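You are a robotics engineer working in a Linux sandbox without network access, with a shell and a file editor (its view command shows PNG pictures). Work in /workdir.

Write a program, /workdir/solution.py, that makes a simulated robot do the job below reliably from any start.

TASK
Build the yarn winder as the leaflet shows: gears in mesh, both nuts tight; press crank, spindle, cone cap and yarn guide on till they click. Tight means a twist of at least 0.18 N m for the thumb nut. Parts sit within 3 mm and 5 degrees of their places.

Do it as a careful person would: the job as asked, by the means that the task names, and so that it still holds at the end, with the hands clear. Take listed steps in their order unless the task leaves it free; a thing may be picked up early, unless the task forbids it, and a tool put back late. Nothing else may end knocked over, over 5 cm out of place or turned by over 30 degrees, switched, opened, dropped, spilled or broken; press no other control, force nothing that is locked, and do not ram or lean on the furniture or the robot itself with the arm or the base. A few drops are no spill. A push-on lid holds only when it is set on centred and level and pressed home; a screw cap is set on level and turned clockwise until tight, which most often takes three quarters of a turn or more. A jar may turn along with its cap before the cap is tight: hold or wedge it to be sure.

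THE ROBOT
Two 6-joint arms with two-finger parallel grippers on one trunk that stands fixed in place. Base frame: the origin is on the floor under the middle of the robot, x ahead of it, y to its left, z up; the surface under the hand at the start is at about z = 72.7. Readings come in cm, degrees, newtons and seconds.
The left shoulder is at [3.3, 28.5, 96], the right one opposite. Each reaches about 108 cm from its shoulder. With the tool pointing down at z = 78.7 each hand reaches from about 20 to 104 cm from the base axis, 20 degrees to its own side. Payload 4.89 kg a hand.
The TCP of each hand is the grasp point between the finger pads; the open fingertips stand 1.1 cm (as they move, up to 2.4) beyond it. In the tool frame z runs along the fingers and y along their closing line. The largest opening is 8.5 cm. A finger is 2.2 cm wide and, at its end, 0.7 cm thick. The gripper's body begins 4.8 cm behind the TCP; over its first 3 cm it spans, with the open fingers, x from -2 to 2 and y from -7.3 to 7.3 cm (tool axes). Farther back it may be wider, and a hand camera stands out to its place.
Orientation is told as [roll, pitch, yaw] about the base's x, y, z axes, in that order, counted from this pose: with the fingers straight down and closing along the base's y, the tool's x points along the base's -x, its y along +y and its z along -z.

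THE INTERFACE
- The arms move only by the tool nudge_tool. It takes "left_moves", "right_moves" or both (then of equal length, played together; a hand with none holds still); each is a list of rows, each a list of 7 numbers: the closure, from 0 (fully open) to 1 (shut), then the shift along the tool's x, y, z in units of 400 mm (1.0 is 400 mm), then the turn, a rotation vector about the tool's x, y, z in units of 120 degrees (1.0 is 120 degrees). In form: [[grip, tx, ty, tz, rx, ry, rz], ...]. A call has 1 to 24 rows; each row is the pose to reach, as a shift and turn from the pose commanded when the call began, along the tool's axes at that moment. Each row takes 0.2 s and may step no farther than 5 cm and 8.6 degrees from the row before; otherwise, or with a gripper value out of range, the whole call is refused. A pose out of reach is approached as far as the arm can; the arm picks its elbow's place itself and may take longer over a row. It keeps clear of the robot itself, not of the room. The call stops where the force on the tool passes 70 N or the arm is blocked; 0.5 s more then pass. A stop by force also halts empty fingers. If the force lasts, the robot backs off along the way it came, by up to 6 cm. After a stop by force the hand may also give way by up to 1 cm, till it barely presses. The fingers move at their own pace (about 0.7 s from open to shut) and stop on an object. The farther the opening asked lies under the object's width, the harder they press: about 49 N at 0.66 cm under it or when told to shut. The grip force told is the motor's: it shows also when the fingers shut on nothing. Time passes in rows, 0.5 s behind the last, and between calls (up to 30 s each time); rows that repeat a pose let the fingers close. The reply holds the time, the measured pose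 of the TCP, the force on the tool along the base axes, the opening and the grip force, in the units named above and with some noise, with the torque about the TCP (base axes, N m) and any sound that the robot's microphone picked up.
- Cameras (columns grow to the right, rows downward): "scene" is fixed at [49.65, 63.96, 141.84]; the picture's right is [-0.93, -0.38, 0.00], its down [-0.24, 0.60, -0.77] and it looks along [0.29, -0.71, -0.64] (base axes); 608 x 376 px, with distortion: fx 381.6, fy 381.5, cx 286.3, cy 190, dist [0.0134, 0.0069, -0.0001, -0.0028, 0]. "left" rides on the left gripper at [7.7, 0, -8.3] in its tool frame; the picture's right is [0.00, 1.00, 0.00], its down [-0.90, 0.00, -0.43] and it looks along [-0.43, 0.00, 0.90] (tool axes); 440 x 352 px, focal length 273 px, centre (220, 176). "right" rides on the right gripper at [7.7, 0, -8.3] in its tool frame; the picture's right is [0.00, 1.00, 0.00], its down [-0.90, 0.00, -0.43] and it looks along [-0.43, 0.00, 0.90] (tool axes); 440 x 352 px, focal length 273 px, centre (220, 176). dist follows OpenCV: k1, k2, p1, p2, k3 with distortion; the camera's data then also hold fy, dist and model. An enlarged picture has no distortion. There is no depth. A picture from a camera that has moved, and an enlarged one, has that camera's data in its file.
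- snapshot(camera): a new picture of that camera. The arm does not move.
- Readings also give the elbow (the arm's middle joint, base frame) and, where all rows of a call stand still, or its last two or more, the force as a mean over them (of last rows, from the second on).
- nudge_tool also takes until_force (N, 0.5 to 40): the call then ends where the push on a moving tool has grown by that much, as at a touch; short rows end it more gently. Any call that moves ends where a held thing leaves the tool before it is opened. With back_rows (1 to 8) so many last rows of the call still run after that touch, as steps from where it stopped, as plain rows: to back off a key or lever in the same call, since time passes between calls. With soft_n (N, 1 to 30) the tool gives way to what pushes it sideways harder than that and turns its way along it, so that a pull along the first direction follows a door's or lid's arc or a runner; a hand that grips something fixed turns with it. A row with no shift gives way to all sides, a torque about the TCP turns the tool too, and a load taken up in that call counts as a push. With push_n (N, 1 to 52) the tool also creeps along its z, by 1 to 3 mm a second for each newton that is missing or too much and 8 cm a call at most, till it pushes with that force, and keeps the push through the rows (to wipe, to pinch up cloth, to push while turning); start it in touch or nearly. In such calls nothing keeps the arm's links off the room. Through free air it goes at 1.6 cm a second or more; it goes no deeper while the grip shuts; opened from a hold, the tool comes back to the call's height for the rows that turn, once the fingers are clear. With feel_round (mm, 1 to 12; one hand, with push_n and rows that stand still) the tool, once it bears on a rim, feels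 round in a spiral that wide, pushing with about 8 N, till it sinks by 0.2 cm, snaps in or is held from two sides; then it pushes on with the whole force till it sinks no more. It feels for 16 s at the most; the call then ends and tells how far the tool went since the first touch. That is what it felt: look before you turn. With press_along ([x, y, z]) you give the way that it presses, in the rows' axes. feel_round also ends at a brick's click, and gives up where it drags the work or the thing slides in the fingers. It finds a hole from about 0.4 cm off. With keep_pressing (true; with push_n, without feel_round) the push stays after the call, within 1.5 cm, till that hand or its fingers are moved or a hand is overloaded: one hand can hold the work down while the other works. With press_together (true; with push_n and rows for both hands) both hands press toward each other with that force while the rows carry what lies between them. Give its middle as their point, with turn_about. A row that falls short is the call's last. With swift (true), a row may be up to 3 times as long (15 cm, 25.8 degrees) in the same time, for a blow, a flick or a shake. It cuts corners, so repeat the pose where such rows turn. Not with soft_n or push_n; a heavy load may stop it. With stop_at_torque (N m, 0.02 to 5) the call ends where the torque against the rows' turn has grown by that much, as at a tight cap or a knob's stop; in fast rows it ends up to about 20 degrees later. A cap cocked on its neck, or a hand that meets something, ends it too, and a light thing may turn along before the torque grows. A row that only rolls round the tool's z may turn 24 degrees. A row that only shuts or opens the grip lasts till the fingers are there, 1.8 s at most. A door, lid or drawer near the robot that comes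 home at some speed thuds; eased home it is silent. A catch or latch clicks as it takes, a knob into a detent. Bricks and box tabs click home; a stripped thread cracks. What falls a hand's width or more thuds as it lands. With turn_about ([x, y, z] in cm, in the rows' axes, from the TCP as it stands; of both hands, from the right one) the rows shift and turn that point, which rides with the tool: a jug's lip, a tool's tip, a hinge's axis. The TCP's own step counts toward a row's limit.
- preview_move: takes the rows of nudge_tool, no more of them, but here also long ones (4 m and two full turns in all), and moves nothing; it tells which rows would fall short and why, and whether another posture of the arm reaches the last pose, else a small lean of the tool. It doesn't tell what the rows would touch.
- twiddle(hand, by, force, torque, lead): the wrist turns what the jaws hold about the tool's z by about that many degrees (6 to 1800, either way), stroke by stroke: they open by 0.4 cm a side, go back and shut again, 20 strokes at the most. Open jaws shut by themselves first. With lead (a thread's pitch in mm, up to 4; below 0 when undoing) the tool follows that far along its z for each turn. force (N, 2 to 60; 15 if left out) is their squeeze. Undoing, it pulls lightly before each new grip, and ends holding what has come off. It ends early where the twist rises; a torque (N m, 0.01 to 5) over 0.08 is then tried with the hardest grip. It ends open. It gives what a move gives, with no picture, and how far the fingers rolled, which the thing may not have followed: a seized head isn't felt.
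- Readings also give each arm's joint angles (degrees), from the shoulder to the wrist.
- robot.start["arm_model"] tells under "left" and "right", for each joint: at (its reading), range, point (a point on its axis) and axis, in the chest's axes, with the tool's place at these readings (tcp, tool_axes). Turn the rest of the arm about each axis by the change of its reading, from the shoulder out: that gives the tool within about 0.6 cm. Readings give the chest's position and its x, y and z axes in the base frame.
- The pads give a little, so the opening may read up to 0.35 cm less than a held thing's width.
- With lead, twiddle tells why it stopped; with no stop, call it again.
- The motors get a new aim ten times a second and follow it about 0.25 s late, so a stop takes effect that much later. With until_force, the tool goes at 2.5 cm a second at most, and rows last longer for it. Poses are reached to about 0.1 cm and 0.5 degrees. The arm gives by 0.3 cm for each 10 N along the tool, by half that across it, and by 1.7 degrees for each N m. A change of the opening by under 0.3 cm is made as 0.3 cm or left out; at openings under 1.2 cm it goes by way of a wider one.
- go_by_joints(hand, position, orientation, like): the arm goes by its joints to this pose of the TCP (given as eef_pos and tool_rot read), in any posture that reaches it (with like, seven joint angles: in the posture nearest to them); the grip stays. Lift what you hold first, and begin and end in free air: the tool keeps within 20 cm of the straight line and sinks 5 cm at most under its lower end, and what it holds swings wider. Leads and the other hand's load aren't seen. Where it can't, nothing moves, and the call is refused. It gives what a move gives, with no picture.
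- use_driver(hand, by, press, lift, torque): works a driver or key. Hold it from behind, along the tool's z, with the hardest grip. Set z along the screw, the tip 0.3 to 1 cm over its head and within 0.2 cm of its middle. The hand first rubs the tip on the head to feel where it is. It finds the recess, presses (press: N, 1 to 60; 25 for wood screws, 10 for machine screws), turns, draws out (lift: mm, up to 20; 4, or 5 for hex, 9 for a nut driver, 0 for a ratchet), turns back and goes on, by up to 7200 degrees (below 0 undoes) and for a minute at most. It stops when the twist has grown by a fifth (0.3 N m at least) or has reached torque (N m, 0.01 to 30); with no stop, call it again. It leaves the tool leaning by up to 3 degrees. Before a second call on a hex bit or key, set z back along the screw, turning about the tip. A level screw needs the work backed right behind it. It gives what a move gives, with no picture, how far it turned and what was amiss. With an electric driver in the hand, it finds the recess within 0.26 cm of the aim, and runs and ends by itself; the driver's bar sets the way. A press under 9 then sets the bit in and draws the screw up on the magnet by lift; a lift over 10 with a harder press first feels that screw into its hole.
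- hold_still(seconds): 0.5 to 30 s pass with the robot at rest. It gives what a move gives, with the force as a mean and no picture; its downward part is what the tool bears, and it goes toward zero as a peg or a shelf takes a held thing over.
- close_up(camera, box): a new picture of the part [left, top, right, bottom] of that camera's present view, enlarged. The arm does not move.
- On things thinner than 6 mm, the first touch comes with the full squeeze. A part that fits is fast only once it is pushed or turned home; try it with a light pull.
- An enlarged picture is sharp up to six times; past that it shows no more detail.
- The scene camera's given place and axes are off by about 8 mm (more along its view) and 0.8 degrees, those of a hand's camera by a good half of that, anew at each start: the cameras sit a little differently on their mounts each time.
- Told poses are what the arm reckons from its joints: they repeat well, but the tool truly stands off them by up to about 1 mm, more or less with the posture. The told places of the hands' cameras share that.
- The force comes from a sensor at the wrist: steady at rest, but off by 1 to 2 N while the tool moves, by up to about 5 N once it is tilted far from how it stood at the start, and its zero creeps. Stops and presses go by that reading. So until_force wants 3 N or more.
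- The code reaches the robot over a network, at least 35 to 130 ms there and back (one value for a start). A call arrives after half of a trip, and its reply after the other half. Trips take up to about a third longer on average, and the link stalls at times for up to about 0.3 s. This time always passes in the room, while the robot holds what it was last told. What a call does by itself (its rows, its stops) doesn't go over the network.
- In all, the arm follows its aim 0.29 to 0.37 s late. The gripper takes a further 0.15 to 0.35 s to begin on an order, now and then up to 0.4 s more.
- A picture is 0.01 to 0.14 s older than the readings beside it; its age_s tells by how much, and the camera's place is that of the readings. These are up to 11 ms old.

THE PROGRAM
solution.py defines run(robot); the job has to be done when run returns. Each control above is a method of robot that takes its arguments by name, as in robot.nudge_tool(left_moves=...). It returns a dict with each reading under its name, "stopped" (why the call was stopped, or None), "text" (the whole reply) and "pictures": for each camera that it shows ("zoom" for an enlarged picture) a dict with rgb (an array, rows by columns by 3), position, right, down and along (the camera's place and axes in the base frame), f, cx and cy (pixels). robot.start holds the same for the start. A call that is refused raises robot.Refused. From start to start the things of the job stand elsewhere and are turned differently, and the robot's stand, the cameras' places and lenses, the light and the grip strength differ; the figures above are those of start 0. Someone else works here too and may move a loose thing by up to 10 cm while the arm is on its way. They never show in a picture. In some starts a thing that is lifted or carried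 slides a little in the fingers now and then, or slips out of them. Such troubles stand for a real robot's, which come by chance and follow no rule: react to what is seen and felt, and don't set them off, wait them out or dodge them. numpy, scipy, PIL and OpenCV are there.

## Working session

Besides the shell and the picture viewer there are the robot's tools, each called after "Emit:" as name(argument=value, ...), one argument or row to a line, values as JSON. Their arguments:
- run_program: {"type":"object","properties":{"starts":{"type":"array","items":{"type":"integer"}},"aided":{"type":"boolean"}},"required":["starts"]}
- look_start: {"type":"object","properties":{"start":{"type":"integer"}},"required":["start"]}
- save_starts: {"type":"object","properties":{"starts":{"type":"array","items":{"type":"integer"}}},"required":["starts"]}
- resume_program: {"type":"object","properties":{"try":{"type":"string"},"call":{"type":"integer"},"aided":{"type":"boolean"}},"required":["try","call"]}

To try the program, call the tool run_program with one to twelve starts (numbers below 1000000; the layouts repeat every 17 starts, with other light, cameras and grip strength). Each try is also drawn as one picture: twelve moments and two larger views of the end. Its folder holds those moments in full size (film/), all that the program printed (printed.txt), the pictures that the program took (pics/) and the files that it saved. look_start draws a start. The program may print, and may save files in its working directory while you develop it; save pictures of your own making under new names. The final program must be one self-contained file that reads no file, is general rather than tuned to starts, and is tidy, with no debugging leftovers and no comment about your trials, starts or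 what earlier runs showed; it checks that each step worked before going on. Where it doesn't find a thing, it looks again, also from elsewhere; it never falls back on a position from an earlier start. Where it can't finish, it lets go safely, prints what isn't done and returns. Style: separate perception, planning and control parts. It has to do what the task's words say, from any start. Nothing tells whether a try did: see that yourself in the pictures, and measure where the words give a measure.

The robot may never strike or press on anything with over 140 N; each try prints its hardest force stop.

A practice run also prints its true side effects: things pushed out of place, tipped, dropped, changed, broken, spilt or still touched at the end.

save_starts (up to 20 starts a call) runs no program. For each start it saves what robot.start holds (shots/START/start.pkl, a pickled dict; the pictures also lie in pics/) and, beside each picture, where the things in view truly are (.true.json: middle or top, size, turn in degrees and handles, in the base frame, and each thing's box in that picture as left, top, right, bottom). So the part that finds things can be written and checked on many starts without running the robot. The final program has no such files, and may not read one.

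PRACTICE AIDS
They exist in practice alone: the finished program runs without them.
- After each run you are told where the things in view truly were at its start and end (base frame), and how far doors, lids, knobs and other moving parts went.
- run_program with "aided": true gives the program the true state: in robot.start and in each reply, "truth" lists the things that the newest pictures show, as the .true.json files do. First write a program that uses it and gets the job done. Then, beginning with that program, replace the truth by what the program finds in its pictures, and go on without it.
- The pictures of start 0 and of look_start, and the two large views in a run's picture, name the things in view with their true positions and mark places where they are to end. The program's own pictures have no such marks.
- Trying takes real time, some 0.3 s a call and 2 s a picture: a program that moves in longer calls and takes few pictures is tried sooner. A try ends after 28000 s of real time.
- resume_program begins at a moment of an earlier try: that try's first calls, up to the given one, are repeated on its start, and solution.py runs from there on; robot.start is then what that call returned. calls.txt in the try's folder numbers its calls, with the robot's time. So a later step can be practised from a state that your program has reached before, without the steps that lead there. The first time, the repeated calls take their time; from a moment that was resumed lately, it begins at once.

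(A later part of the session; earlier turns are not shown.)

```bash
cd /workdir && wc -l src/*.py && cat src/60_job.py
```

```text
   192 src/00_head.py
   204 src/10_shapes.py
   178 src/15_parts.py
   181 src/20_vision.py
   306 src/30_find.py
   545 src/40_plan.py
   181 src/50_arm.py
   541 src/60_job.py
  2328 total
# ---------------------------------------------------------------------------
# Control: moving about and looking
# ---------------------------------------------------------------------------

SURVEY_SPOTS = [(-29, -12), (-29, 6), (29, 6), (29, -12), (0, -14), (0, 8), (-42, -2), (42, -2),
                (-18, -3), (18, -3), (-36, 16), (36, 16)]


class Scout:
    """Moves the hands about the table and keeps the scene up to date from their cameras."""

    def __init__(self, robot):
        self.arms = {side: Arm(robot, side) for side in SHOULDER}
        self.first_views = [View(robot.start["pictures"][side]) for side in SHOULDER]
        self.scene, self.base_is_known = None, False

    @property
    def tools(self):
        return {side: arm.tool for side, arm in self.arms.items()}

    def travel(self, arm, goal):
        way = plan_way(self.scene, arm.side, arm.tool, goal, arm.opening, arm.load)
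        if arm.play(way) or length(arm.tool[:3, 3] - goal[:3, 3]) > 1.5:
            raise Trouble(f"the {arm.side} hand fell short: {arm.stopped}")

    def park(self, side):
        if length(self.arms[side].tool[:3, 3] - PARKED[side][:3, 3]) > 2:
            self.travel(self.arms[side], PARKED[side])

    def use(self, side):
        """One arm, with the other out of its way."""
        self.park(other(side))
        return self.arms[side]

    def look_at(self, point, distance, side=None, slant=14):
        """Brings a hand's camera over a point and gives that arm."""
        def effort(side):
            return length(point - SHOULDER[side]) + 0.2 * length(point - self.tools[side][:3, 3])

        arm = self.use(side or min(SHOULDER, key=effort))
        if not arm.load and arm.asked < FULL_OPENING:
            arm.set_jaws(FULL_OPENING)
        self.travel(arm, plan_look(self.scene, arm.side, point, distance, slant))
        arm.rest()
        return arm

    def screens(self):
        return self.scene.fixtures + [(Group(self.scene.built), self.scene.winder)]

    def find_board(self):
        board, score = guess_winder(self.first_views)
        self.scene = Scene(board)
        if score < 0.5:
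            views = [self.look_at(np.array([x, y, TABLE_HEIGHT]), 50).snapshot()
                     for y in (35, 0, -35) for x in (62, 85)]
            board, score = guess_winder(views + self.first_views)
            self.scene = Scene(board)
        if score < 0.4:
            raise Trouble("the board is not in sight")

    def calibrate(self, side):
        """Finds how a hand's camera sits on its mount, from where it sees the finger pads."""
        outward = -1 if side == "left" else 1
        fits = []
        for x, y in ((24, -10), (30, -16), (20, -20), (5, -23), (27, -3)):
            arm = self.look_at(carry(self.scene.board, [outward * x, y, 0]), 27, side)
            arm.balance = white_balance(arm.snapshot())
            pad = np.array([0.4, arm.opening / 2 + 0.4, fingertip(arm.opening) - 1.2])
            views = [arm.close_up(carry(arm.tool, pad * [1, sign, 1]), 6) for sign in (-1, 1)]
            fits.append(fit_pads(arm.opening, arm.tool, views))
            if fits[-1].support > 0.7:
                break
        arm.mount = inverse(max(fits, key=lambda fit: fit.support).frame) @ CAMERA_MOUNT

    def locate_base(self, side=None):
        """Finds where the base stands, unless that is known, looking ever more widely."""
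        scene, built = self.scene, Group(self.scene.built)
        for distance, doubt, spin in [(28, 3, 2), (36, 5, 6), (48, 13, 30)]:
            if self.base_is_known:
                break
            middle = carry(scene.winder, 3 * Z)
            view = self.look_at(middle, distance, side).close_up(middle, 32 + 2 * doubt)
            frame = fit_near(built, scene.winder, view, doubt, spin, (-1, 0, 1)).frame
            arm = self.look_at(carry(frame, 3 * Z), 26, side)
            views = [arm.close_up(carry(frame, [x, 0, 3]), 21) for x in (-7, 7)]
            fit = fit_edges(built, frame, views, 0.4, STANDING)
            if fit.support > 0.5:
                scene.move_winder(fit.frame)
                self.base_is_known = True
        if not self.base_is_known:
            raise Trouble("the base is not in sight")

    def get_ready(self):
        """Readies both cameras, finds the base and takes stock of the parts."""
        self.find_board()
        for side in SHOULDER:
            self.calibrate(side)
        self.locate_base(side)
        self.scene.board = self.scene.winder
        self.search(list(dict.fromkeys(step.part for step in STEPS)))

    def look_in_holder(self, part):
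        """Looks for the plate on its rails or the yarn guide in its block."""
        place = self.scene.board @ HOLDERS[part].place
        middle = carry(place, part.middle)
        view = self.look_at(middle, 30).close_up(middle, 1.2 * part.size + 6)
        fit = fit_in_holder(part, place, view)
        if fit.score > POSSIBLE:
            self.scene.note(Thing(part, fit.frame, max(fit.score, SURE)))

    def search(self, parts, near=None):
        """Looks about for those of the parts that are lacking, first round a point."""
        scene = self.scene
        for part in HOLDERS:
            if part in parts:
                self.look_in_holder(part)
        spots = list(carry(scene.board, [(x, y, 0) for x, y in SURVEY_SPOTS]))
        quick = [(spot, 3, SURE) for spot in spots[:4]]
        thorough = [(spot, 8, LIKELY) for spot in spots[4:] + spots[:4]]
        if near is not None:
            quick.sort(key=lambda entry: length(entry[0] - near))
            quick.insert(0, (np.r_[near[:2], scene.board[2, 3]], 4, LIKELY))
        for spot, depth, least in quick + thorough:
            lacking = [part for part in parts if scene.lacking(part, least - 0.05) > 0]
            if lacking:
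                self.survey(spot, lacking, depth)

    def survey(self, spot, parts, depth):
        """Looks for parts from high over a spot, at up to `depth` places for each."""
        scene, arm = self.scene, self.look_at(spot, 40)
        view, yaw = arm.snapshot(), bearing(scene.board[:3, 0])
        area = searched_area(view, scene.board)
        known = [(thing.part, thing.frame) for thing in scene.loose if thing.score > SURE]
        for part, frame in known + [(part, scene.winder @ place) for part, place in scene.seated]:
            area &= view.silhouette(part.shape, frame) == 0
        hints = [(strength, part, pixel) for part in parts
                 for strength, pixel in blobs(view, part, view.scale_at(spot), area, depth)]
        doubtful = []
        for _, part, pixel in sorted(hints, key=lambda hint: -hint[0]):
            if scene.lacking(part, SURE) <= 0 or not area[pixel[::-1]]:
                continue
            point = view.on_level(pixel, scene.board[2, 3] + 1)
            close = arm.close_up(point, 1.9 * part.size + 4, self.screens())
            fit = recognise(part, close, point, scene.floor_at(point), yaw)[0]
            if fit.score > SURE:
                scene.note(Thing(part, fit.frame, fit.score))
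                area &= cv2.dilate(view.silhouette(part.shape, fit.frame), np.ones((9, 9))) == 0
            elif fit.score > POSSIBLE:
                doubtful.append((Thing(part, fit.frame, fit.score), close))
        looked_at = []
        for thing, close in sorted(doubtful, key=lambda entry: -entry[0].score):
            taken = [old for old in scene.loose if old.score > SURE]
            taken += [old for old in looked_at if old.part is thing.part]
            is_new = all(length(old.middle - thing.middle) > 1.5 for old in taken)
            if is_new and scene.lacking(thing.part, SURE) > 0:
                looked_at.append(thing)
                self.look_closer(thing, close, arm.side)

    def look_closer(self, thing, view, side=None):
        """Takes a second view of a thing, and notes it if both agree."""
        arm = self.look_at(thing.middle, 26, side, slant=26)
        sighting = self.examine(thing, [view, self.picture_of(arm, thing)])
        if sighting.score > LIKELY:
            self.scene.note(sighting)

    def picture_of(self, arm, thing):
        return arm.close_up(thing.middle, 1.3 * thing.part.size + 3, self.screens())

    def examine(self, thing, views):
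        fit = examine(thing.part, thing.frame, views, self.scene.floor_at(thing.middle),
                      bearing(self.scene.board[:3, 0]))
        return Thing(thing.part, fit.frame, fit.score, thing.looks + 1)


# ---------------------------------------------------------------------------
# Control: the steps of the leaflet
# ---------------------------------------------------------------------------

# Where to try next when a part misses its post: across the pads, and from pad to pad.
PROBES = [(0.2, 0), (-0.2, 0), (0, 0.2), (0, -0.2), (0.4, 0), (-0.4, 0), (0, 0)]


class Builder(Scout):
    """Puts the parts on, one by one, and checks each before it takes the next."""

    def __init__(self, robot):
        super().__init__(robot)
        self.last_seen, self.goes_smoothly = None, True

    def build(self):
        self.get_ready()
        for step in STEPS:
            self.do_step(step)
            print(f"The {step.part.name} is on.")
        self.square_crank()

    def do_step(self, step):
        scene = self.scene
        scene.mishaps, self.last_seen, self.goes_smoothly = [], None, True
        for _ in range(16):
            try:
                self.locate_base()
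                thing = self.choose(step)
                if thing.balks or not is_on_seat(scene, thing, step):
                    self.move(thing, step)
                elif self.fasten(thing, step):
                    scene.loose.remove(thing)
                    scene.seated.append((step.part, seated_place(scene, thing, step)))
                    return
                else:
                    thing.balks = True
            except Trouble as trouble:
                print(f"Trying again, as {trouble}.")
                self.goes_smoothly = self.base_is_known = False
                for arm in self.arms.values():
                    self.clear_hand(arm)
        raise Trouble(f"the {step.part.name} would not go on")

    def choose(self, step):
        """The loose part for a step that lies nearest to its seat."""
        scene, seat = self.scene, seats(self.scene, step)[0]
        if scene.lacking(step.part) > 0:
            with suppress(Trouble):
                arm = self.look_at(seat[:3, 3], 26, slant=26)
                scene.note(self.check_seat(arm, step, seat, LIKELY))
        if scene.lacking(step.part) > 0:
            self.search([step.part], self.last_seen)
        things = [thing for thing in scene.loose if thing.part is step.part]
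        if not things:
            raise Lost(f"the {step.part.name} is nowhere in sight")
        return min(things, key=lambda thing: length(thing.middle - seat[:3, 3]))

    def move(self, thing, step):
        """Takes a part to its seat, or to a spot where it can be taken better."""
        try:
            move = plan_move(self.scene, thing, step)
        except Trouble:
            self.work_free(thing)
            raise
        arm = self.use(move.side)
        if not self.pick(arm, thing, move):
            return
        if move.stage is None:
            self.put_on(arm, step)
        else:
            self.set_down(arm, [(move.stage, 0)])

    def work_free(self, thing):
        """Looks anew at a part that no grasp fits; if that has not helped before, shoves it."""
        try:
            if thing.looks:
                self.shove(thing)
        finally:
            self.scene.loose.remove(thing)
            self.last_seen = thing.middle
        self.look_closer(thing, self.picture_of(self.look_at(thing.middle, 26, slant=0), thing))

    def shove(self, thing):
        """Pushes a part gently into the open."""
        side, tool, shift = plan_shove(self.scene, thing, self.tools)
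        arm = self.reach_down(side, tool, 0)
        arm.glide(shifted(arm.tool, shift), 0.5, until_force=6)
        thing.frame = shifted(thing.frame, arm.tool[:3, 3] - tool[:3, 3])
        arm.glide(shifted(arm.tool, -0.5 * unit(shift)), 0.5)
        self.draw_back(arm)

    def pick(self, arm, thing, move):
        """Looks at a part from two sides and, if it lies as planned, lifts it."""
        scene, part = self.scene, thing.part
        planned = thing.frame @ move.tool
        hover = planned @ pose(-HOVER * Z)
        arm.set_jaws(move.width + move.play)
        views = []
        for tool in (plan_peek(scene, arm.side, hover, arm.opening), hover):
            self.travel(arm, tool)
            arm.rest()
            views.append(self.picture_of(arm, thing))
        seen = self.examine(thing, views)
        scene.loose.remove(thing)
        self.last_seen = thing.middle
        has_stayed = length(seen.middle - thing.middle) < 0.5
        if seen.score < POSSIBLE - 0.1 * has_stayed:
            scene.mishaps.append(planned)
            raise Trouble(f"the {part.name} is not where it was seen")
        # The turn of the standing yarn guide was seen better from above.
        keeps_turn = (part is GUIDE and seen.frame[2, 2] > 0.99
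                      and abs(seen.frame[:, 0] @ thing.frame[:, 0]) > 0.8)
        seen.frame = nearest_likeness(seen.frame, thing.frame, 0 if keeps_turn else part.period)
        scene.loose.append(seen)
        grasp = adapt_grasp(part, thing.frame, seen.frame, move)
        if not (is_near(grasp, planned, 1.2, 8) and has_room(scene, move, grasp, seen)):
            scene.mishaps += [grasp] * (seen.looks > 2)
            return False
        self.close_on(arm, grasp, move)
        inside = inverse(arm.tool) @ seen.frame
        inside[1, 3] -= carry(inside, move.contact)[1]
        arm.load = Load(part, inside, move)
        if scene.is_over_base(seen.middle) and arm.tug():
            arm.release()
            seen.is_fast = True
            raise Trouble(f"the {part.name} sits fast")
        scene.loose.remove(seen)
        arm.glide(shifted(arm.tool, 2.5 * Z), 0.5)
        return True

    def close_on(self, arm, grasp, move):
        """Goes gently to a grasp and shuts the fingers."""
        near = grasp @ pose(-2 * Z)
        way = straight_way(arm.side, arm.tool, near, 0.5) + straight_way(arm.side, near, grasp, 0.3)
        if not arm.play(way, until_force=6):
            arm.settle(grasp)
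        if length(arm.tool[:3, 3] - grasp[:3, 3]) > 0.3:
            self.scene.mishaps.append(grasp)
            raise Trouble("the fingers have met something")
        arm.set_jaws(move.width - PINCH)
        if not arm.holds or abs(arm.opening - move.width + 0.1) > 0.35:
            self.scene.mishaps.append(grasp)
            arm.set_jaws(move.width + move.play)
            raise Trouble("the fingers have not got the part")

    def bring_over(self, arm, goals, height, easy_lean=45):
        """Carries the held part over one of some poses, and looks how it sits in the fingers."""
        load = arm.load
        for _ in range(3):
            goal = plan_put(self.scene, arm.side, arm.tool, load, goals, height, easy_lean)
            self.travel(arm, shifted(goal @ inverse(load.inside), height * Z))
            arm.rest()
            if not self.check_grip(arm):
                break
        return goal

    def check_grip(self, arm):
        """Measures the held part's pose; tells whether it has slid."""
        load, part = arm.load, arm.load.part
        frame = arm.tool @ load.inside
        self.last_seen = frame[:3, 3]
        view = arm.close_up(carry(frame, part.middle), 1.1 * part.size + 1.5, self.screens())
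        grip = pose(carry(frame, load.contact), arm.tool[:3, :3])
        frame, has_slid = fit_held(part, frame, grip, view)
        load.inside = inverse(arm.tool) @ frame
        return has_slid

    def draw_back(self, arm):
        arm.glide(arm.tool @ pose(-HOVER * Z), 1.5)
        arm.rest()

    def set_down(self, arm, spots):
        """Sets the held part down on the board."""
        part = arm.load.part
        goals = [(spun(spot, spin), toll) for spot, toll in spots
                 for spin in range(0, 360, 10 if part.round else 360)]
        goal = self.bring_over(arm, goals, 2.0)
        tool = goal @ inverse(arm.load.inside)
        arm.glide(shifted(tool, Z), 0.5, until_force=5)
        arm.lower(1.7, 4)
        thing = Thing(part, shifted(goal, (arm.tool[:3, 3] - tool[:3, 3]) * [1, 1, 0]), SURE)
        arm.release()
        self.scene.loose.append(thing)
        self.draw_back(arm)
        return thing

    def aim(self, arm, goal):
        """A pose at the winder, corrected by a look at the winder from where the hand is."""
        scene, load = self.scene, arm.load
        screens = [(load.part.shape, arm.tool @ load.inside)] if load else []
        fit = fit_edges(Group(scene.built), scene.winder, [arm.close_up(goal[:3, 3], 24, screens)],
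                        0.3, (0.1, 0.1, 0.01, 0.01, 0.01, 0.3))
        if fit.support < 0.4 and fit.count > 50:
            raise Trouble("the base is not where it was seen")
        goal = fit.frame @ inverse(scene.winder) @ goal
        scene.move_winder(fit.frame)
        return goal

    def put_on(self, arm, step):
        """Puts the held part on its seat, presses it if it has to click, and looks at it."""
        scene, part, rise = self.scene, step.part, step.travel + 2
        for _ in range(3):
            goal = self.bring_over(arm, ways_to_sit(scene, step), rise, 1.2 * easy_seat_lean(part))
            goal = self.aim(arm, goal)
            tool = goal @ inverse(arm.load.inside)
            # A yarn guide that may be turned wrongly must not click before it has been looked at.
            is_square = self.goes_smoothly and abs(spin_between(scene.winder, goal)) < 8
            loosely = part is GUIDE and not is_square
            if self.thread_on(arm, step, goal, shifted(tool, 0.6 * loosely * Z)):
                break
            arm.glide(shifted(arm.tool, (rise + tool[2, 3] - arm.tool[2, 3]) * Z), 0.5)
        else:
            raise Trouble(f"the {part.name} does not find its place")
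        hardest = 12 if part is CRANK else HARDEST_PRESS  # The crank would twist in the fingers.
        clicked = part.fixing == "click" and not loosely and arm.press(0.3, hardest)
        arm.ease()
        held = arm.tool @ arm.load.inside
        arm.release()
        self.draw_back(arm)
        scene.loose.append(self.check_seat(arm, step, spun(goal, spin_between(goal, held))))
        scene.loose[-1].is_fast = clicked

    def thread_on(self, arm, step, goal, tool):
        """Lowers the held part along its post or into its socket; tells whether it is on."""
        entry = shifted(goal @ inverse(arm.load.inside), (step.travel + 0.4) * Z)
        arm.sounds = ""
        arm.glide(entry, 0.5)
        arm.settle(entry)
        wiggles = iter(np.array([0.2, -0.4, 0.6, -0.8]) * step.part.period)
        aside = unit(tool[:3, 1] * [1, 1, 0])
        for x, y in PROBES:
            arm.lower(arm.tool[2, 3] - tool[2, 3] + 0.35)
            left, sunk = arm.tool[2, 3] - tool[2, 3], entry[2, 3] - arm.tool[2, 3]
            if left < SEAT_PLAY[step.part.fixing] and sunk > 0.65:
                return True
            if step.part in MESHES_WITH and abs(left - 1.2) < 0.3:
                arm.wiggle(goal[:3, 3], next(wiggles, 0))
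            elif sunk > 2.4 and step.part is not PLATE:
                return True
            else:
                above = shifted(tool, x * cross(aside, Z) + y * aside + (left + 0.5) * Z)
                arm.play([shifted(arm.tool, 0.5 * Z), above, above])
                arm.settle(above)
        return False

    def check_seat(self, arm, step, goal, least=0.0):
        """Looks where on its post a part has come to rest."""
        part = step.part
        view = arm.close_up(carry(goal, part.middle), 1.3 * part.size + 3, self.screens())
        fit = fit_on_post(part, goal, step.travel, view)
        if fit.support < 0.35 or fit.score < least:
            raise Trouble(f"the {part.name} is not seen on its place")
        return Thing(part, fit.frame, SURE)

    def fasten(self, thing, step):
        """Makes a part on its seat fast, as its kind needs; tells whether it is."""
        if step.part.fixing == "screw":
            return self.screw_down(thing, step)
        if step.part.fixing == "slide" or thing.is_fast:
            return True
        if step.part is GUIDE:
            spin = self.turn_on_seat(step, spin_between(self.scene.winder, thing.frame), 45)
            thing.frame = spun(seats(self.scene, step)[0], spin)
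            if abs(spin) > 3:
                return False
        return self.press_from_above(step)

    def turn_on_seat(self, step, expected, doubt):
        """Looks from above by how much the crank or the yarn guide is turned on its seat."""
        height, span = (2, 17) if step.part is CRANK else (12.4, 5)
        seat = seats(self.scene, step)[0]
        arm = self.look_at(carry(seat, height * Z), 13 + 0.8 * span, slant=0.8 * span)
        seat = self.aim(arm, seat)
        view = arm.close_up(carry(seat, height * Z), span)
        return fit_spin(step.part, seat, view, expected + np.arange(-doubt, doubt, 5))

    def reach_down(self, side, tool, opening):
        """Brings an empty hand gently to a pose at the winder, and gives that arm."""
        arm = self.use(side)
        arm.set_jaws(opening)
        self.travel(arm, tool @ pose(-HOVER * Z))
        arm.rest()
        tool = self.aim(arm, tool)
        if arm.glide(tool, 0.4, until_force=7):
            raise Trouble("the fingers have met something")
        arm.settle(tool)
        return arm

    def screw_down(self, thing, step):
        """Runs a nut down its stud and tightens it; tells whether it is tight on the plate."""
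        width, is_tight = NUT.handles[0].widths[0], False
        place = carry(seats(self.scene, step)[0], (0.45 + fingertip(width)) * Z)
        side, arc = plan_upright(self.scene, place, width + NUT_PLAY, thing, self.tools)
        tool = tool_poses(side, place, -Z, [np.mean(arc)])[0]
        arm = self.reach_down(side, tool, width + NUT_PLAY)
        for _ in range(8):
            if is_tight or not arm.run_nut_down(arc, width, 9):
                break
            arm.roll_to(np.mean(arc) - 15)
            is_tight = arm.tighten_nut()
        self.draw_back(arm)
        seat = self.aim(arm, seats(self.scene, step)[0])
        self.scene.loose.remove(thing)
        thing.frame = self.check_seat(arm, step, seat).frame
        self.scene.loose.append(thing)
        return is_tight and thing.frame[2, 3] - seat[2, 3] < 0.35

    def press_from_above(self, step):
        """Presses a part home with the fingertips; tells whether it clicked."""
        point = carry(seats(self.scene, step)[0], (TOPS[step.part] + 1) * Z)
        arm = self.reach_down(*plan_touch(self.scene, point, 0, self.tools), 0)
        arm.sounds = ""
        clicked = arm.lower(1.8) and arm.press(0.8)
        self.draw_back(arm)
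        return clicked

    def square_crank(self):
        """Turns the crank to point along the base, as on the leaflet, if it has gone round."""
        scene, width = self.scene, CRANK.handles[0].widths[0]
        index = [step.part for step in STEPS].index(CRANK)
        step = STEPS[index]
        for _ in range(9):
            spin, seat = self.turn_on_seat(step, 0, 180), seats(scene, step)[0]
            scene.seated[index] = CRANK, spun(pose([step.x, 0, step.height]), spin)
            if abs(spin) < 2.5:
                return
            side, tool = plan_touch(scene, carry(seat, 1.15 * Z), width + 0.9, self.tools)
            arm = self.reach_down(side, tool, width + 0.9)
            arm.set_jaws(width - 0.4)
            arm.wiggle(seat[:3, 3], np.clip(-spin, -25, 25))
            arm.set_jaws(width + 0.9)
            self.draw_back(arm)
        raise Trouble("the crank does not point along the base")

    def clear_hand(self, arm):
        """Brings a hand out of whatever went wrong; a part still held is set down."""
        with suppress(Trouble):
            if arm.load and arm.holds:
                self.set_down(arm, list(stages(self.scene, arm.load.part)))
        with suppress(Trouble):
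            if arm.load and arm.holds:
                arm.lower(arm.tool[2, 3] - TABLE_HEIGHT, 5)
        with suppress(Trouble):
            if arm.load:
                self.last_seen = arm.tool[:3, 3]
                arm.release()
            if self.scene.room(arm.side, arm.tool[None], arm.opening)[0] < 2.5:
                self.draw_back(arm)

    def stand_down(self):
        """Leaves both hands empty and clear of the work."""
        for side, arm in self.arms.items():
            self.clear_hand(arm)
            with suppress(Trouble):
                self.park(side)


def run(robot):
    builder = Builder(robot)
    try:
        builder.build()
    except (Trouble, Lost) as trouble:
        print(f"Giving up, as {trouble}.")
        for step in STEPS[len(builder.scene.seated):]:
            print(f"The {step.part.name} is not on.")
    builder.stand_down()
```

```bash
cd /workdir && tail -62 runs/025_start104/dbg.txt | cut -c1-220; echo ------; tail -60 runs/025_start137/dbg.txt | cut -c1-220
```

```text
 940  553 STEP spindle
 940  553   plan spindle right lean 62 w 1.0+1.2 stage [ -0. -12.   0.] tilt 0
 952  560   examine spindle 0.66 at [19.56 -2.03  3.43] tilt 106.5 | err [ 0.12 -0.21  0.06] truetilt 106
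 960  563   grip 1.0 34.8 [0.02 0.05 0.01]
 963  565       ~ nudge_tool the held thing left the tool  []
 963  565 Trying again, as the spindle has left the fingers.
 977  574   base [ 81.49 -29.99  74.57] -104.25 0.71 [([81.4, -30.0, 77.8], -104.0)]
 980  577   seat spindle 0.11 at [3.57 0.   7.  ] tilt 0.4 | err [ 6.34 20.68 10.26] truetilt 106
 991  587   examine spindle 0.64 at [20.18 -1.56  3.46] tilt 106.9 | err [0.14 0.09 0.13] truetilt 106
 991  587   note spindle 0.64 at [20.18 -1.56  3.46] tilt 106.9 | err [0.14 0.09 0.13] truetilt 106 
 991  587  surveyed [23. -2.] 1 4 pics 154
 991  587   plan spindle right lean 61 w 1.0+1.2 stage [ -0. -12.   0.] tilt 0
1005  594   examine spindle 0.66 at [20.37 -1.45  3.33] tilt 106.5 | err [ 0.16 -0.12  0.03] truetilt 106
1012  596   grip 1.0 35.2 [0.01 0.02 0.02]
1022  601   held spindle  0.78 [ 0.01  0.01 -0.01] [ 0.02 -0.24 -0.38]  err [0.   0.02 0.16] truetilt 0
1030  606   plan spindle right lean 0 w 1.0+1.2 seat
1038  613   examine spindle 0.66 at [ -0.13 -11.84  -0.05] tilt 0.0 | err [0.15 0.05 0.02] truetilt 0
1045  615   grip 0.96 35.5 [ 0.03 -0.   -0.01]
1051  619   held spindle SLID 0.77 [ 0.1  -0.03 -0.16] [-0.17 -0.31 -0.06]  err [-0.01  0.02  0.2 ] truetilt 0
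1053  622   held spindle  0.78 [-0.  0. -0.] [-0.    0.03 -0.02]  err [-0.    0.    0.19] truetilt 0
1053  623   aim [ 0.03  0.06 -0.  ] 0.75 991
1058  625   threaded True [-0.03 -0.02  0.23] [-0.4  0.   0.7]
1062  630       ~ nudge_tool None snap []
1065  633   press True -0.01/3 -0.02/9 -0.02/13 -0.03/17 -0.11/20 -0.11/10 -0.12/4 -0.12/2
1069  637   seat spindle 0.68 at [ 3.65 -0.01  6.89] tilt 0.3 | err [0.08 0.03 0.15] truetilt 0
1069  637 The spindle is on.
1069  637 STEP yarn cone
1069  637   plan yarn cone right lean 0 w 3.3+1.2 seat
1079  644   examine yarn cone 0.66 at [36.24 19.6  -0.84] tilt 0.0 | err [0.12 0.03 0.11] truetilt 0
1087  646   grip 3.12 28.8 [ 0.04 -0.03 -0.01]
1095  650   held yarn cone  0.85 [ 0.02 -0.01  0.01] [-0.04 -0.14  0.08]  err [0.05 0.05 0.11] truetilt 0
1095  651   aim [-0. -0.  0.] 0.71 1420
1110  656   threaded True [0.04 0.07 0.09] [0.4 0.8 1.7]
1114  660   seat yarn cone 0.81 at [3.64 0.02 9.08] tilt 0.2 | err [0.02 0.04 0.15] truetilt 0
1114  660 The yarn cone is on.
1114  660 STEP cone cap
1114  660   plan cone cap right lean 0 w 2.2+1.2 seat
1126  667   examine cone cap 0.73 at [ 35.61 -14.5   -0.09] tilt 0.0 | err [ 0.14 -0.01 -0.05] truetilt 0
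1133  669   grip 2.16 29.5 [ 0.04  0.04 -0.01]
1141  673   held cone cap  0.81 [-0.  0.  0.] [-0.09 -0.14  0.01]  err [ 0.05  0.02 -0.04] truetilt 0
1141  674   aim [-0.02  0.01  0.  ] 0.73 1727
1146  676   threaded True [ 0.   -0.04  0.06] [0.  1.1 1.9]
1158  689   press False -0.01/7 -0.01/11 -0.02/14 -0.08/17 -0.20/19 -0.29/22 -0.29/25 -0.29/32 -0.31/35 -0.31/16 -0.31/7 -0.30/4 -0.30/4
1163  694   seat cone cap 0.87 at [ 3.65  0.02 16.  ] tilt 0.2 | err [0.01 0.02 0.07] truetilt 0
1168  698   aim [ 0.03 -0.03  0.  ] 0.70 1755
1180  706       ~ nudge_tool None snap []
1183  709   press True -0.01/7 -0.02/10 -0.02/14 -0.04/17 -0.05/23 -0.13/25 -0.13/12 -0.11/5 -0.10/2
1186  711 The cone cap is on.
1186  711 STEP yarn guide
1186  711   plan yarn guide right lean 15 w 1.8+1.2 seat
1197  718   examine yarn guide 0.60 at [33.14 11.07  0.38] tilt 0.0 | err [ 0.06 -0.09  0.  ] truetilt 0 dyaw 0.8
1210  720   grip 1.8 29.6 [-0.01 -0.03  0.04]
1216  724   held yarn guide  0.75 [-0.07 -0.01  0.02] [-0.1  -0.72  1.04]  err [ 0.02 -0.   -0.11] truetilt 1 dyaw 8.7
1216  725   aim [ 0.   -0.09 -0.06] 0.76 217
1221  727   threaded True [-0.02 -0.02  0.29] [0.1 0.3 1.3]
1224  731       ~ nudge_tool None snap []
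1227  734   press True 0.00/8 -0.01/11 -0.04/15 -0.18/16 -0.18/7 -0.18/3 -0.18/4
1232  738   seat yarn guide 0.82 at [11.79  0.01  1.33] tilt 1.6 | err [-0.02 -0.16  0.11] truetilt 0 dyaw 8.1
1232  738 The yarn guide is on.
1240  742   aim [0.02 0.1  0.  ] 0.72 1244
1240  743   spin -0.6 at [-5.99  0.    6.8 ] tilt 0.0 | err [0.08 0.01 0.03] truetilt 0 dyaw 0.3
1246  744 END real 2131 pics 181
------
1005  579   examine crank 0.61 at [-18.91 -10.43   0.04] tilt 0.0 | err [ 0.12  0.07 -0.01] truetilt 0 dyaw 0.1
1014  582   grip 3.17 25.4 [ 0.03 -0.   -0.  ]
1021  586   held crank  0.71 [ 0.    0.01 -0.05] [-0.23 -0.27  0.55]  err [0.07 0.07 0.01] truetilt 0 dyaw -0.7
1021  587   aim [0.01 0.1  0.01] 0.77 704
1026  589   threaded True [-0.03 -0.    0.19] [-0.4 -0.2  1.7]
1031  594   press False -0.01/4 -0.02/10 -0.02/13 -0.01/6 -0.01/2
1035  598   seat crank 0.56 at [-6.04 -0.03  7.08] tilt 2.0 | err [0.1  0.02 0.17] truetilt 6 dyaw -0.9
1041  602   aim [0.04 0.04 0.  ] 0.66 1401
1056  611       ~ nudge_tool None snap []
1060  615   press True -0.01/6 -0.01/9 -0.02/13 -0.02/17 -0.03/23 -0.05/26 -0.13/30 -0.12/12 -0.12/5 -0.12/2 -0.12/2
1063  617 The crank is on.
1063  617 STEP spindle
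1063  617   plan spindle left lean 31 w 1.0+1.2 stage [  0. -12.   0.] tilt 0
1075  624   examine spindle 0.77 at [23.73 -1.73  2.95] tilt 91.3 | err [0.06 0.19 0.08] truetilt 91
1084  626   grip 1.0 30.7 [-0.04  0.01  0.01]
1092  630   held spindle  0.80 [0.01 0.   0.01] [-0.    0.03 -0.21]  err [ 0.04 -0.11  0.11] truetilt 0
1100  635   plan spindle left lean 0 w 1.0+1.2 seat
1111  642   examine spindle 0.70 at [  0.07 -11.98   0.04] tilt 0.0 | err [ 0.07  0.1  -0.02] truetilt 0
1117  644   grip 1.0 30.4 [0.01 0.   0.04]
1123  648   held spindle  0.73 [-0.05 -0.03 -0.03] [-0.13 -0.12  3.27]  err [0.08 0.1  0.08] truetilt 0
1123  649   aim [-0.03  0.    0.01] 0.72 851
1128  651   threaded True [0.06 0.01 0.19] [0.3 0.  1.4]
1132  655       ~ nudge_tool None snap []
1135  658   press True -0.01/3 -0.02/9 -0.03/13 -0.14/14 -0.14/7 -0.14/4 -0.14/1
1140  662   seat spindle 0.77 at [3.61 0.01 6.96] tilt 0.1 | err [0.12 0.08 0.12] truetilt 0
1140  662 The spindle is on.
1140  662 STEP yarn cone
1140  662   plan yarn cone right lean 0 w 3.7+1.2 seat
1156  670   examine yarn cone 0.70 at [36.27  1.29  0.02] tilt 0.0 | err [ 0.09 -0.09 -0.02] truetilt 0
1164  672   grip 3.55 25.8 [-0.    0.01  0.  ]
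1172  676   held yarn cone  0.82 [ 0.01  0.   -0.05] [ 0.11 -0.03  0.18]  err [ 0.03 -0.08  0.09] truetilt 0
1172  677   aim [-0.02 -0.15  0.  ] 0.75 1278
1185  680   threaded True [0.03 0.01 0.11] [-0.9  0.6  1.1]
1190  684   seat yarn cone 0.83 at [3.62 0.02 9.15] tilt 0.2 | err [ 0.02 -0.07  0.11] truetilt 0
1190  684 The yarn cone is on.
1190  684 STEP cone cap
1190  684   plan cone cap left lean 0 w 2.2+1.2 seat
1210  693   examine cone cap 0.80 at [ 30.13 -14.29   0.02] tilt 0.0 | err [ 0.12  0.08 -0.02] truetilt 0
1217  695   grip 2.16 29.6 [ 0.   -0.06  0.03]
1225  699   held cone cap  0.87 [-0.01  0.    0.01] [ 0.06 -0.13  0.04]  err [0.12 0.05 0.  ] truetilt 0
1225  700   aim [0.05 0.11 0.01] 0.76 1566
1232  703   threaded True [ 0.01 -0.01  0.2 ] [0.3 0.  1.2]
1237  708       ~ nudge_tool None snap []
1240  711   press True -0.01/3 -0.02/9 -0.02/12 -0.03/18 -0.19/19 -0.20/9 -0.19/3 -0.19/2
1244  715   seat cone cap 0.84 at [ 3.58 -0.03 15.87] tilt 0.0 | err [ 0.12  0.08 -0.06] truetilt 0
1244  715 The cone cap is on.
1244  715 STEP yarn guide
1244  715   plan yarn guide right lean 14 w 1.8+1.2 seat
1261  723   examine yarn guide 0.67 at [33.16 10.93  0.4 ] tilt 0.0 | err [-0.01 -0.11 -0.06] truetilt 0 dyaw 1.6
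1272  725   grip 1.8 25.7 [ 0.01 -0.02  0.02]
1279  729   held yarn guide  0.78 [ 0.02 -0.    0.05] [-0.07 -0.63  0.6 ]  err [-0.06 -0.08 -0.14] truetilt 0 dyaw 8.1
1279  730   aim [-0.09 -0.14 -0.04] 0.83 202
1284  732   threaded True [0.04 0.   0.04] [-1.  -0.5  7.3]
1287  735       ~ nudge_tool None snap []
1291  739   press True -0.01/10 -0.03/14 -0.15/16 -0.15/7 -0.15/3 -0.15/2 -0.15/3
1298  745   seat yarn guide 0.85 at [11.79 -0.01  1.28] tilt 1.0 | err [ 0.02 -0.15  0.08] truetilt 0 dyaw 8.6
1298  745 The yarn guide is on.
1313  751   aim [0.07 0.13 0.01] 0.72 1281
1313  752   spin -0.4 at [-5.99  0.    6.8 ] tilt 0.0 | err [ 0.23  0.   -0.05] truetilt 0 dyaw -0.5
1319  753 END real 2125 pics 208
```

```bash
cd /workdir && cat src/50_arm.py && cat dev/hooks.py
```

```text
# ---------------------------------------------------------------------------
# Control: one arm
# ---------------------------------------------------------------------------

PINCH = 0.66
NUT_PLAY = 0.55
HARDEST_PRESS = 54.0
THREAD_PITCH = 0.125
TIGHT = 0.26


class Load:
    """A part in the fingers: its pose in the tool's frame, and how it is held."""

    def __init__(self, part, inside, move):
        self.part, self.inside = part, inside
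        self.width, self.play, self.contact = move.width, move.play, move.contact


class Arm:
    """An arm with its gripper, its camera and its latest readings."""

    def __init__(self, robot, side):
        self.robot, self.side = robot, side
        self.mount, self.balance = CAMERA_MOUNT, 1.0
        self.load, self.sounds = None, ""
        self.read(robot.start)
        self.asked, self.free_force = self.opening, self.force

    def read(self, reply):
        angles = reply[self.side + "_tool_rot"]
        self.tool = pose(reply[self.side + "_eef_pos"],
                         Rotation.from_euler("xyz", angles, degrees=True).as_matrix() @ downward(0))
        self.force = np.array(reply[self.side + "_wrist_force"], float)
        self.opening = reply[self.side + "_opening"]
        self.squeeze = reply[self.side + "_grasp_force"]
        self.stopped = reply.get("stopped")
        self.sounds += str(reply.get("heard") or "")

    @property
    def push(self):
        """The force of what the hand touches."""
        return self.force - self.free_force

    @property
    def holds(self):
        return self.squeeze > 6 and self.opening > self.asked + 0.03

    @property
    def clicked(self):
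        return "snap" in self.sounds or "click" in self.sounds

    def play(self, poses, openings=None, **options):
        """Runs through tool poses, a row each; tells why it was stopped, if it was."""
        openings = [self.asked] * len(poses) if openings is None else openings
        for first in range(0, len(poses), 24):
            rows, back = [], inverse(self.tool)
            for tool, opening in zip(poses[first:first + 24], openings[first:]):
                motion = motion_of(back @ tool)
                rows.append(np.r_[np.clip(1 - opening / FULL_OPENING, 0, 1), motion[:3] / 40,
                                  np.degrees(motion[3:]) / 120].tolist())
            try:
                self.read(self.robot.nudge_tool(**{self.side + "_moves": rows}, **options))
            except self.robot.Refused as refusal:
                raise Trouble(f"a move was refused: {refusal}") from refusal
            self.asked = opening
            if self.load and not self.holds:
                raise Trouble(f"the {self.load.part.name} has left the fingers")
            if self.stopped:
                break
        return self.stopped

    def glide(self, goal, step, **options):
        return self.play(straight_way(self.side, self.tool, goal, step), **options)

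    def rest(self):
        """Lets the arm come to rest in free air."""
        self.read(self.robot.hold_still(seconds=0.5))
        self.free_force = self.force

    def settle(self, goal):
        """Takes up the last bit by which a pose was missed; short steps overshoot."""
        for _ in range(2):
            if is_near(self.tool, goal, 0.07, 0.7):
                return
            self.play([self.tool @ small_motion(motion_of(inverse(self.tool) @ goal) / 2)])

    def set_jaws(self, opening):
        self.play([self.tool], [opening])

    def release(self):
        load, self.load = self.load, None
        self.set_jaws(load.width + load.play)

    def lower(self, depth, force=7):
        """Goes straight down; tells whether it met something."""
        return bool(self.glide(shifted(self.tool, -depth * Z), 0.2, until_force=force))

    def tug(self):
        """Lifts the held part a little; if it doesn't come along, goes back and tells so."""
        start = self.tool
        self.glide(shifted(start, 0.5 * Z), 0.25)
        is_fast = self.push[2] < -4.5
        if is_fast:
            self.glide(shifted(start, self.yield_to(self.push)), 0.25)
        return is_fast

    def yield_to(self, force):
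        """How far the arm gives under a force."""
        along = self.tool[:3, 2]
        return 0.015 * (force + (force @ along) * along)

    def ease(self):
        """Gives way until the hand barely presses."""
        for _ in range(4):
            if length(self.push) < 3:
                return
            self.glide(shifted(self.tool, self.yield_to(self.push)), 1.0)

    def wiggle(self, point, angle):
        """Turns the held part about the upright through a point."""
        self.glide(turned_about(self.tool, point, turn(Z, angle)), 1.0)

    def press(self, depth, hardest=HARDEST_PRESS):
        """Pushes straight down, ever harder, till something clicks or `depth` is used up."""
        lowest = self.tool[2, 3] - depth
        for _ in range(30):
            if self.clicked or self.push[2] > hardest or self.tool[2, 3] < lowest:
                break
            if self.play([shifted(self.tool, self.yield_to(self.push * [0.7, 0.7, 0] - 8 * Z))]):
                break
        self.ease()
        return self.clicked

    def roll_to(self, roll, shift=0 * Z, **options):
        """Turns the hand about its own axis to an angle of its last joint."""
        angle = roll - posture(self.side, self.tool)[1]
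        shares = np.linspace(0, 1, 2 + int(abs(angle) / 23))[1:]
        way = [shifted(spun(self.tool, share * angle), share * shift) for share in shares]
        return self.play(way, **options)

    def run_nut_down(self, arc, width, turns):
        """Turns a nut stroke by stroke; tells whether it began to resist within `turns`."""
        first, last = arc
        lead, back = THREAD_PITCH * (last - first) / 360 * Z, 0 * Z
        for _ in range(int(turns * 360 / (last - first)) + 1):
            self.roll_to(first, back)
            self.set_jaws(width - 0.4)
            resists = self.roll_to(last, -lead, stop_at_torque=0.12)
            gripped, back = self.holds, lead + self.yield_to(self.push * [0.5, 0.5, 0])
            self.set_jaws(width + NUT_PLAY)
            if not gripped:
                raise Trouble("the nut is not between the fingers")
            if resists:
                return True
        return False

    def tighten_nut(self):
        """Twists a nut home; tells whether the torque for a tight nut was reached."""
        self.read(self.robot.twiddle(hand=self.side, by=45, lead=10 * THREAD_PITCH, torque=TIGHT))
        self.asked = self.opening
        return "torque asked" in (self.stopped or "")

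    def view_of(self, picture, screens):
        screens = [(hand_shape(self.opening), self.tool), *screens]
        return View(picture, self.tool @ self.mount, screens, self.balance)

    def snapshot(self):
        return self.view_of(self.robot.snapshot(camera=self.side)["pictures"][self.side], [])

    def close_up(self, point, span, screens=()):
        """An enlarged picture, `span` cm wide, round a point."""
        local = carry(inverse(self.tool @ self.mount), point)
        scale = FOCAL / max(local[2], 1)
        half = PICTURE_SIZE / 2 * np.clip(span * scale / PICTURE_SIZE[0], 0.168, 0.995)
        middle = np.clip(local[:2] * scale + PICTURE_SIZE / 2, half, PICTURE_SIZE - half)
        box = np.r_[middle - half, middle + half].tolist()
        reply = self.robot.close_up(camera=self.side, box=box)
        return self.view_of(reply["pictures"]["zoom"], screens)



# ======================= development hooks (not part of the final program) =======================
import pickle,time,traceback,builtins
np.set_printoptions(suppress=True,precision=2,linewidth=170)
TN={'spindle':'cone spindle'}
class Rec:
    def __init__(s,r):s.r=r;s.start=r.start;s.Refused=r.Refused;s.truth=[];s.t=0;s.n=0;s.np=0;s.log=[]
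    def __getattr__(s,n):
        def f(**k):
            s.n+=1
            try:r=getattr(s.r,n)(**k)
            except s.r.Refused as e:
                s.log.append((n,k,str(e)));print('REFUSED',n,e);raise
            s.t=r.get('time_s',s.t);s.reply=r
            if r.get('pictures'):s.truth=r.get('truth',[]);s.np+=1
            q={a:b for a,b in r.items() if a!='text'}
            q['pictures']={c:dict(p,rgb=cv2.imencode('.png',p['rgb'])[1]) for c,p in (r.get('pictures') or {}).items()}
            s.log.append((n,k,q))
            st=r.get('stopped')
            if st and 'changed by as much' not in st or r.get('heard') or 'feel_round' in k:print('      ~',n,(st or '').partition('): ')[2].split(';')[0] or st,r.get('heard') or '',[b for a,b in r.items() if not a.startswith(('left_','right_','chest','time','text','truth','pic','stopped','heard')) and 'joints allow' not in a])
            return r
        return f
R=None;T0=time.time()
def print(*a):
    with open('dbg.txt','a') as f:builtins.print('%4d %4d'%(R.t,R.n),*a,file=f)
    if str(a[0]).startswith(('Giving','END')):builtins.print(R.n,*a)
def vs(part,F):
    m=carry(F,part.middle);ts=[t for t in R.truth if t['name']==TN.get(part.name,part.name) and 'centre' in t]
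    out='at %s tilt %.1f'%(carry(inverse(BLD.scene.winder),F[:3,3]),angle_between(F[:3,2],Z))
    if ts:
        t=min(ts,key=lambda t:length(m-t['centre']));out+=' | err %s truetilt %s'%(m-t['centre'],t['tilt'])
        if part.period:out+=' dyaw %.1f'%wrap(bearing(F[:3,0])-t['yaw'],part.period)
    return out
def overlay(v,shape,F,name):
    im=v.rgb.copy()
    for x,y in v.outline(shape,F)[1].round().astype(int):im[y:y+2,x:x+2]=(0,255,255)
    cv2.imwrite('o_%04d_%s.jpg'%(R.n,name.replace(' ','_')),im[...,::-1])
def after(owner,name):
    def deco(g):
        f=owner[name] if isinstance(owner,dict) else getattr(owner,name)
        def w(*a,**k):
            r=f(*a,**k)
            try:g(r,*a,**k)
            except Exception:traceback.print_exc()
            return r
        owner.__setitem__(name,w) if isinstance(owner,dict) else setattr(owner,name,w)
    return deco
G_=globals()
@after(G_,'examine')
def _(r,part,frame,views,*a):
    CASES.append(('examine',part.name,frame,[v.tag['n'] for v in views],a,r.frame))
    print('  examine',part.name,'%.2f'%r.score,vs(part,r.frame))
    for i,v in enumerate(views):overlay(v,part.shape,r.frame,'ex%d_'%i+part.name)
@after(G_,'fit_in_holder')
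def _(r,part,place,view):CASES.append(('holder',part.name,place,[view.tag['n']],r.frame));print('  holder',part.name,'%.2f'%r.score,vs(part,r.frame));overlay(view,part.shape,r.frame,'holder_'+part.name)
@after(G_,'recognise')
def _(r,part,view,*a):CASES.append(('recognise',part.name,None,[view.tag['n']],a,r[0].frame))
@after(G_,'fit_pads')
def _(r,*a):print('  pads %.2f'%r.support)
@after(G_,'fit_held')
def _(r,part,frame,grip,view):
    CASES.append(('held',part.name,frame,[view.tag['n']],grip,r[0]))
    m=motion_of(inverse(grip)@r[0]@inverse(frame)@grip)
    print('  held',part.name,'SLID' if r[1] else '','%.2f'%fit_edges(part.shape,r[0],[view],.03,[.001]*6).support,m[:3],np.degrees(m[3:]),vs(part,r[0]).partition('|')[2]);overlay(view,part.shape,r[0],'held_'+part.name)
@after(G_,'fit_on_post')
def _(r,part,seat,travel,view):CASES.append(('seat',part.name,seat,[view.tag['n']],travel,r.frame));print('  seat',part.name,'%.2f'%r.support,vs(part,r.frame));overlay(view,part.shape,r.frame,'seat_'+part.name)
@after(G_,'fit_spin')
def _(r,part,seat,view,*a):print('  spin %.1f'%r,vs(part,spun(seat,r)));overlay(view,part.shape,spun(seat,r),'spin')
@after(G_,'plan_move')
def _(m,scene,thing,step,*a):print('  plan',thing.part.name,m.side,'lean %d'%angle_between((thing.frame@m.tool)[:3,2],-Z),'w %.1f+%.1f'%(m.width,m.play),'seat' if m.stage is None else 'stage %s tilt %d'%(carry(inverse(scene.board),m.stage[:3,3]).round(),angle_between(m.stage[:3,2],Z)))
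@after(Scene,'note')
def _(r,sc,t):print('  note',t.part.name,'%.2f'%t.score,vs(t.part,t.frame),'' if t in sc.loose else 'DROPPED')
@after(Scene,'move_winder')
def _(r,s,F):
    if not BLD.base_is_known:print('  base',F[:3,3],'%.2f'%bearing(F[:3,0]),'%.2f'%LASTFIT.support,[(t['centre'],t['yaw']) for t in R.truth if t['name']=='winder base'])
@after(Scout,'survey')
def _(r,s,spot,parts,depth):print(' surveyed',carry(inverse(s.scene.board),spot)[:2].round(),len(parts),depth,'pics',R.np)
@after(Builder,'aim')
def _(r,s,arm,goal):print('  aim',r[:3,3]-goal[:3,3],'%.2f %d'%(LASTFIT.support,LASTFIT.count))
@after(G_,'fit_edges')
def _(r,*a):
    global LASTFIT;LASTFIT=r
@after(Arm,'view_of')
def _(r,arm,*a):r.tag=dict(n=R.n,camera=r.camera,tool=arm.tool,opening=arm.opening,balance=arm.balance,winder=BLD.scene.winder,seated=[(p.name,f) for p,f in BLD.scene.seated],fixtures=[f for _,f in BLD.scene.fixtures]);VIEWS[R.n]=r.tag
VIEWS={};CASES=[]
@after(Builder,'thread_on')
def _(r,s,arm,step,goal,tool):print('  threaded',r,arm.tool[:3,3]-tool[:3,3],arm.push)
@after(Builder,'close_on')
def _(r,s,arm,grasp,move):print('  grip',arm.opening,arm.squeeze,arm.tool[:3,3]-grasp[:3,3])
@after(Arm,'wiggle')
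def _(r,arm,p,a):print('  wiggle',a)
_press=Arm.press
def press(arm,*a):
    k=len(R.log);z=arm.tool[2,3];r=_press(arm,*a)
    print('  press',r,' '.join('%.2f/%d'%(q[arm.side+'_eef_pos'][2]-z,q[arm.side+'_wrist_force'][2]) for n,a,q in R.log[k:]));return r
Arm.press=press
@after(Arm,'run_nut_down')
def _(r,arm,arc,*a):print('  nut down',r,np.array(arc))
@after(Builder,'__init__')
def _(r,s,robot):
    global BLD;BLD=s
_step=Builder.do_step
def do_step(s,step):
    STATES[R.n]=dict(board=s.scene.board,winder=s.scene.winder,loose=[(t.part.name,t.frame,t.score) for t in s.scene.loose],seated=[(p.name,f) for p,f in s.scene.seated],fixtures=[f for _,f in s.scene.fixtures],arms={k:(a.mount,a.balance) for k,a in s.arms.items()})
    print('STEP',step.part.name);_step(s,step)
Builder.do_step=do_step;STATES={}
_run=run
def run(robot):
    global R;R=Rec(robot)
    try:_run(R)
    except Exception:print('END CRASH',traceback.format_exc())
    finally:
        print('END real',int(time.time()-T0),'pics',R.np)
        pickle.dump((R.start,R.log),open('log.pkl','wb'));pickle.dump(STATES,open('states.pkl','wb'));pickle.dump((VIEWS,CASES),open('cases.pkl','wb'))
@after(G_,'plan_shove')
def _(r,scene,*a):print('  drag',r[0],r[2]@scene.board[:3,:3])
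```

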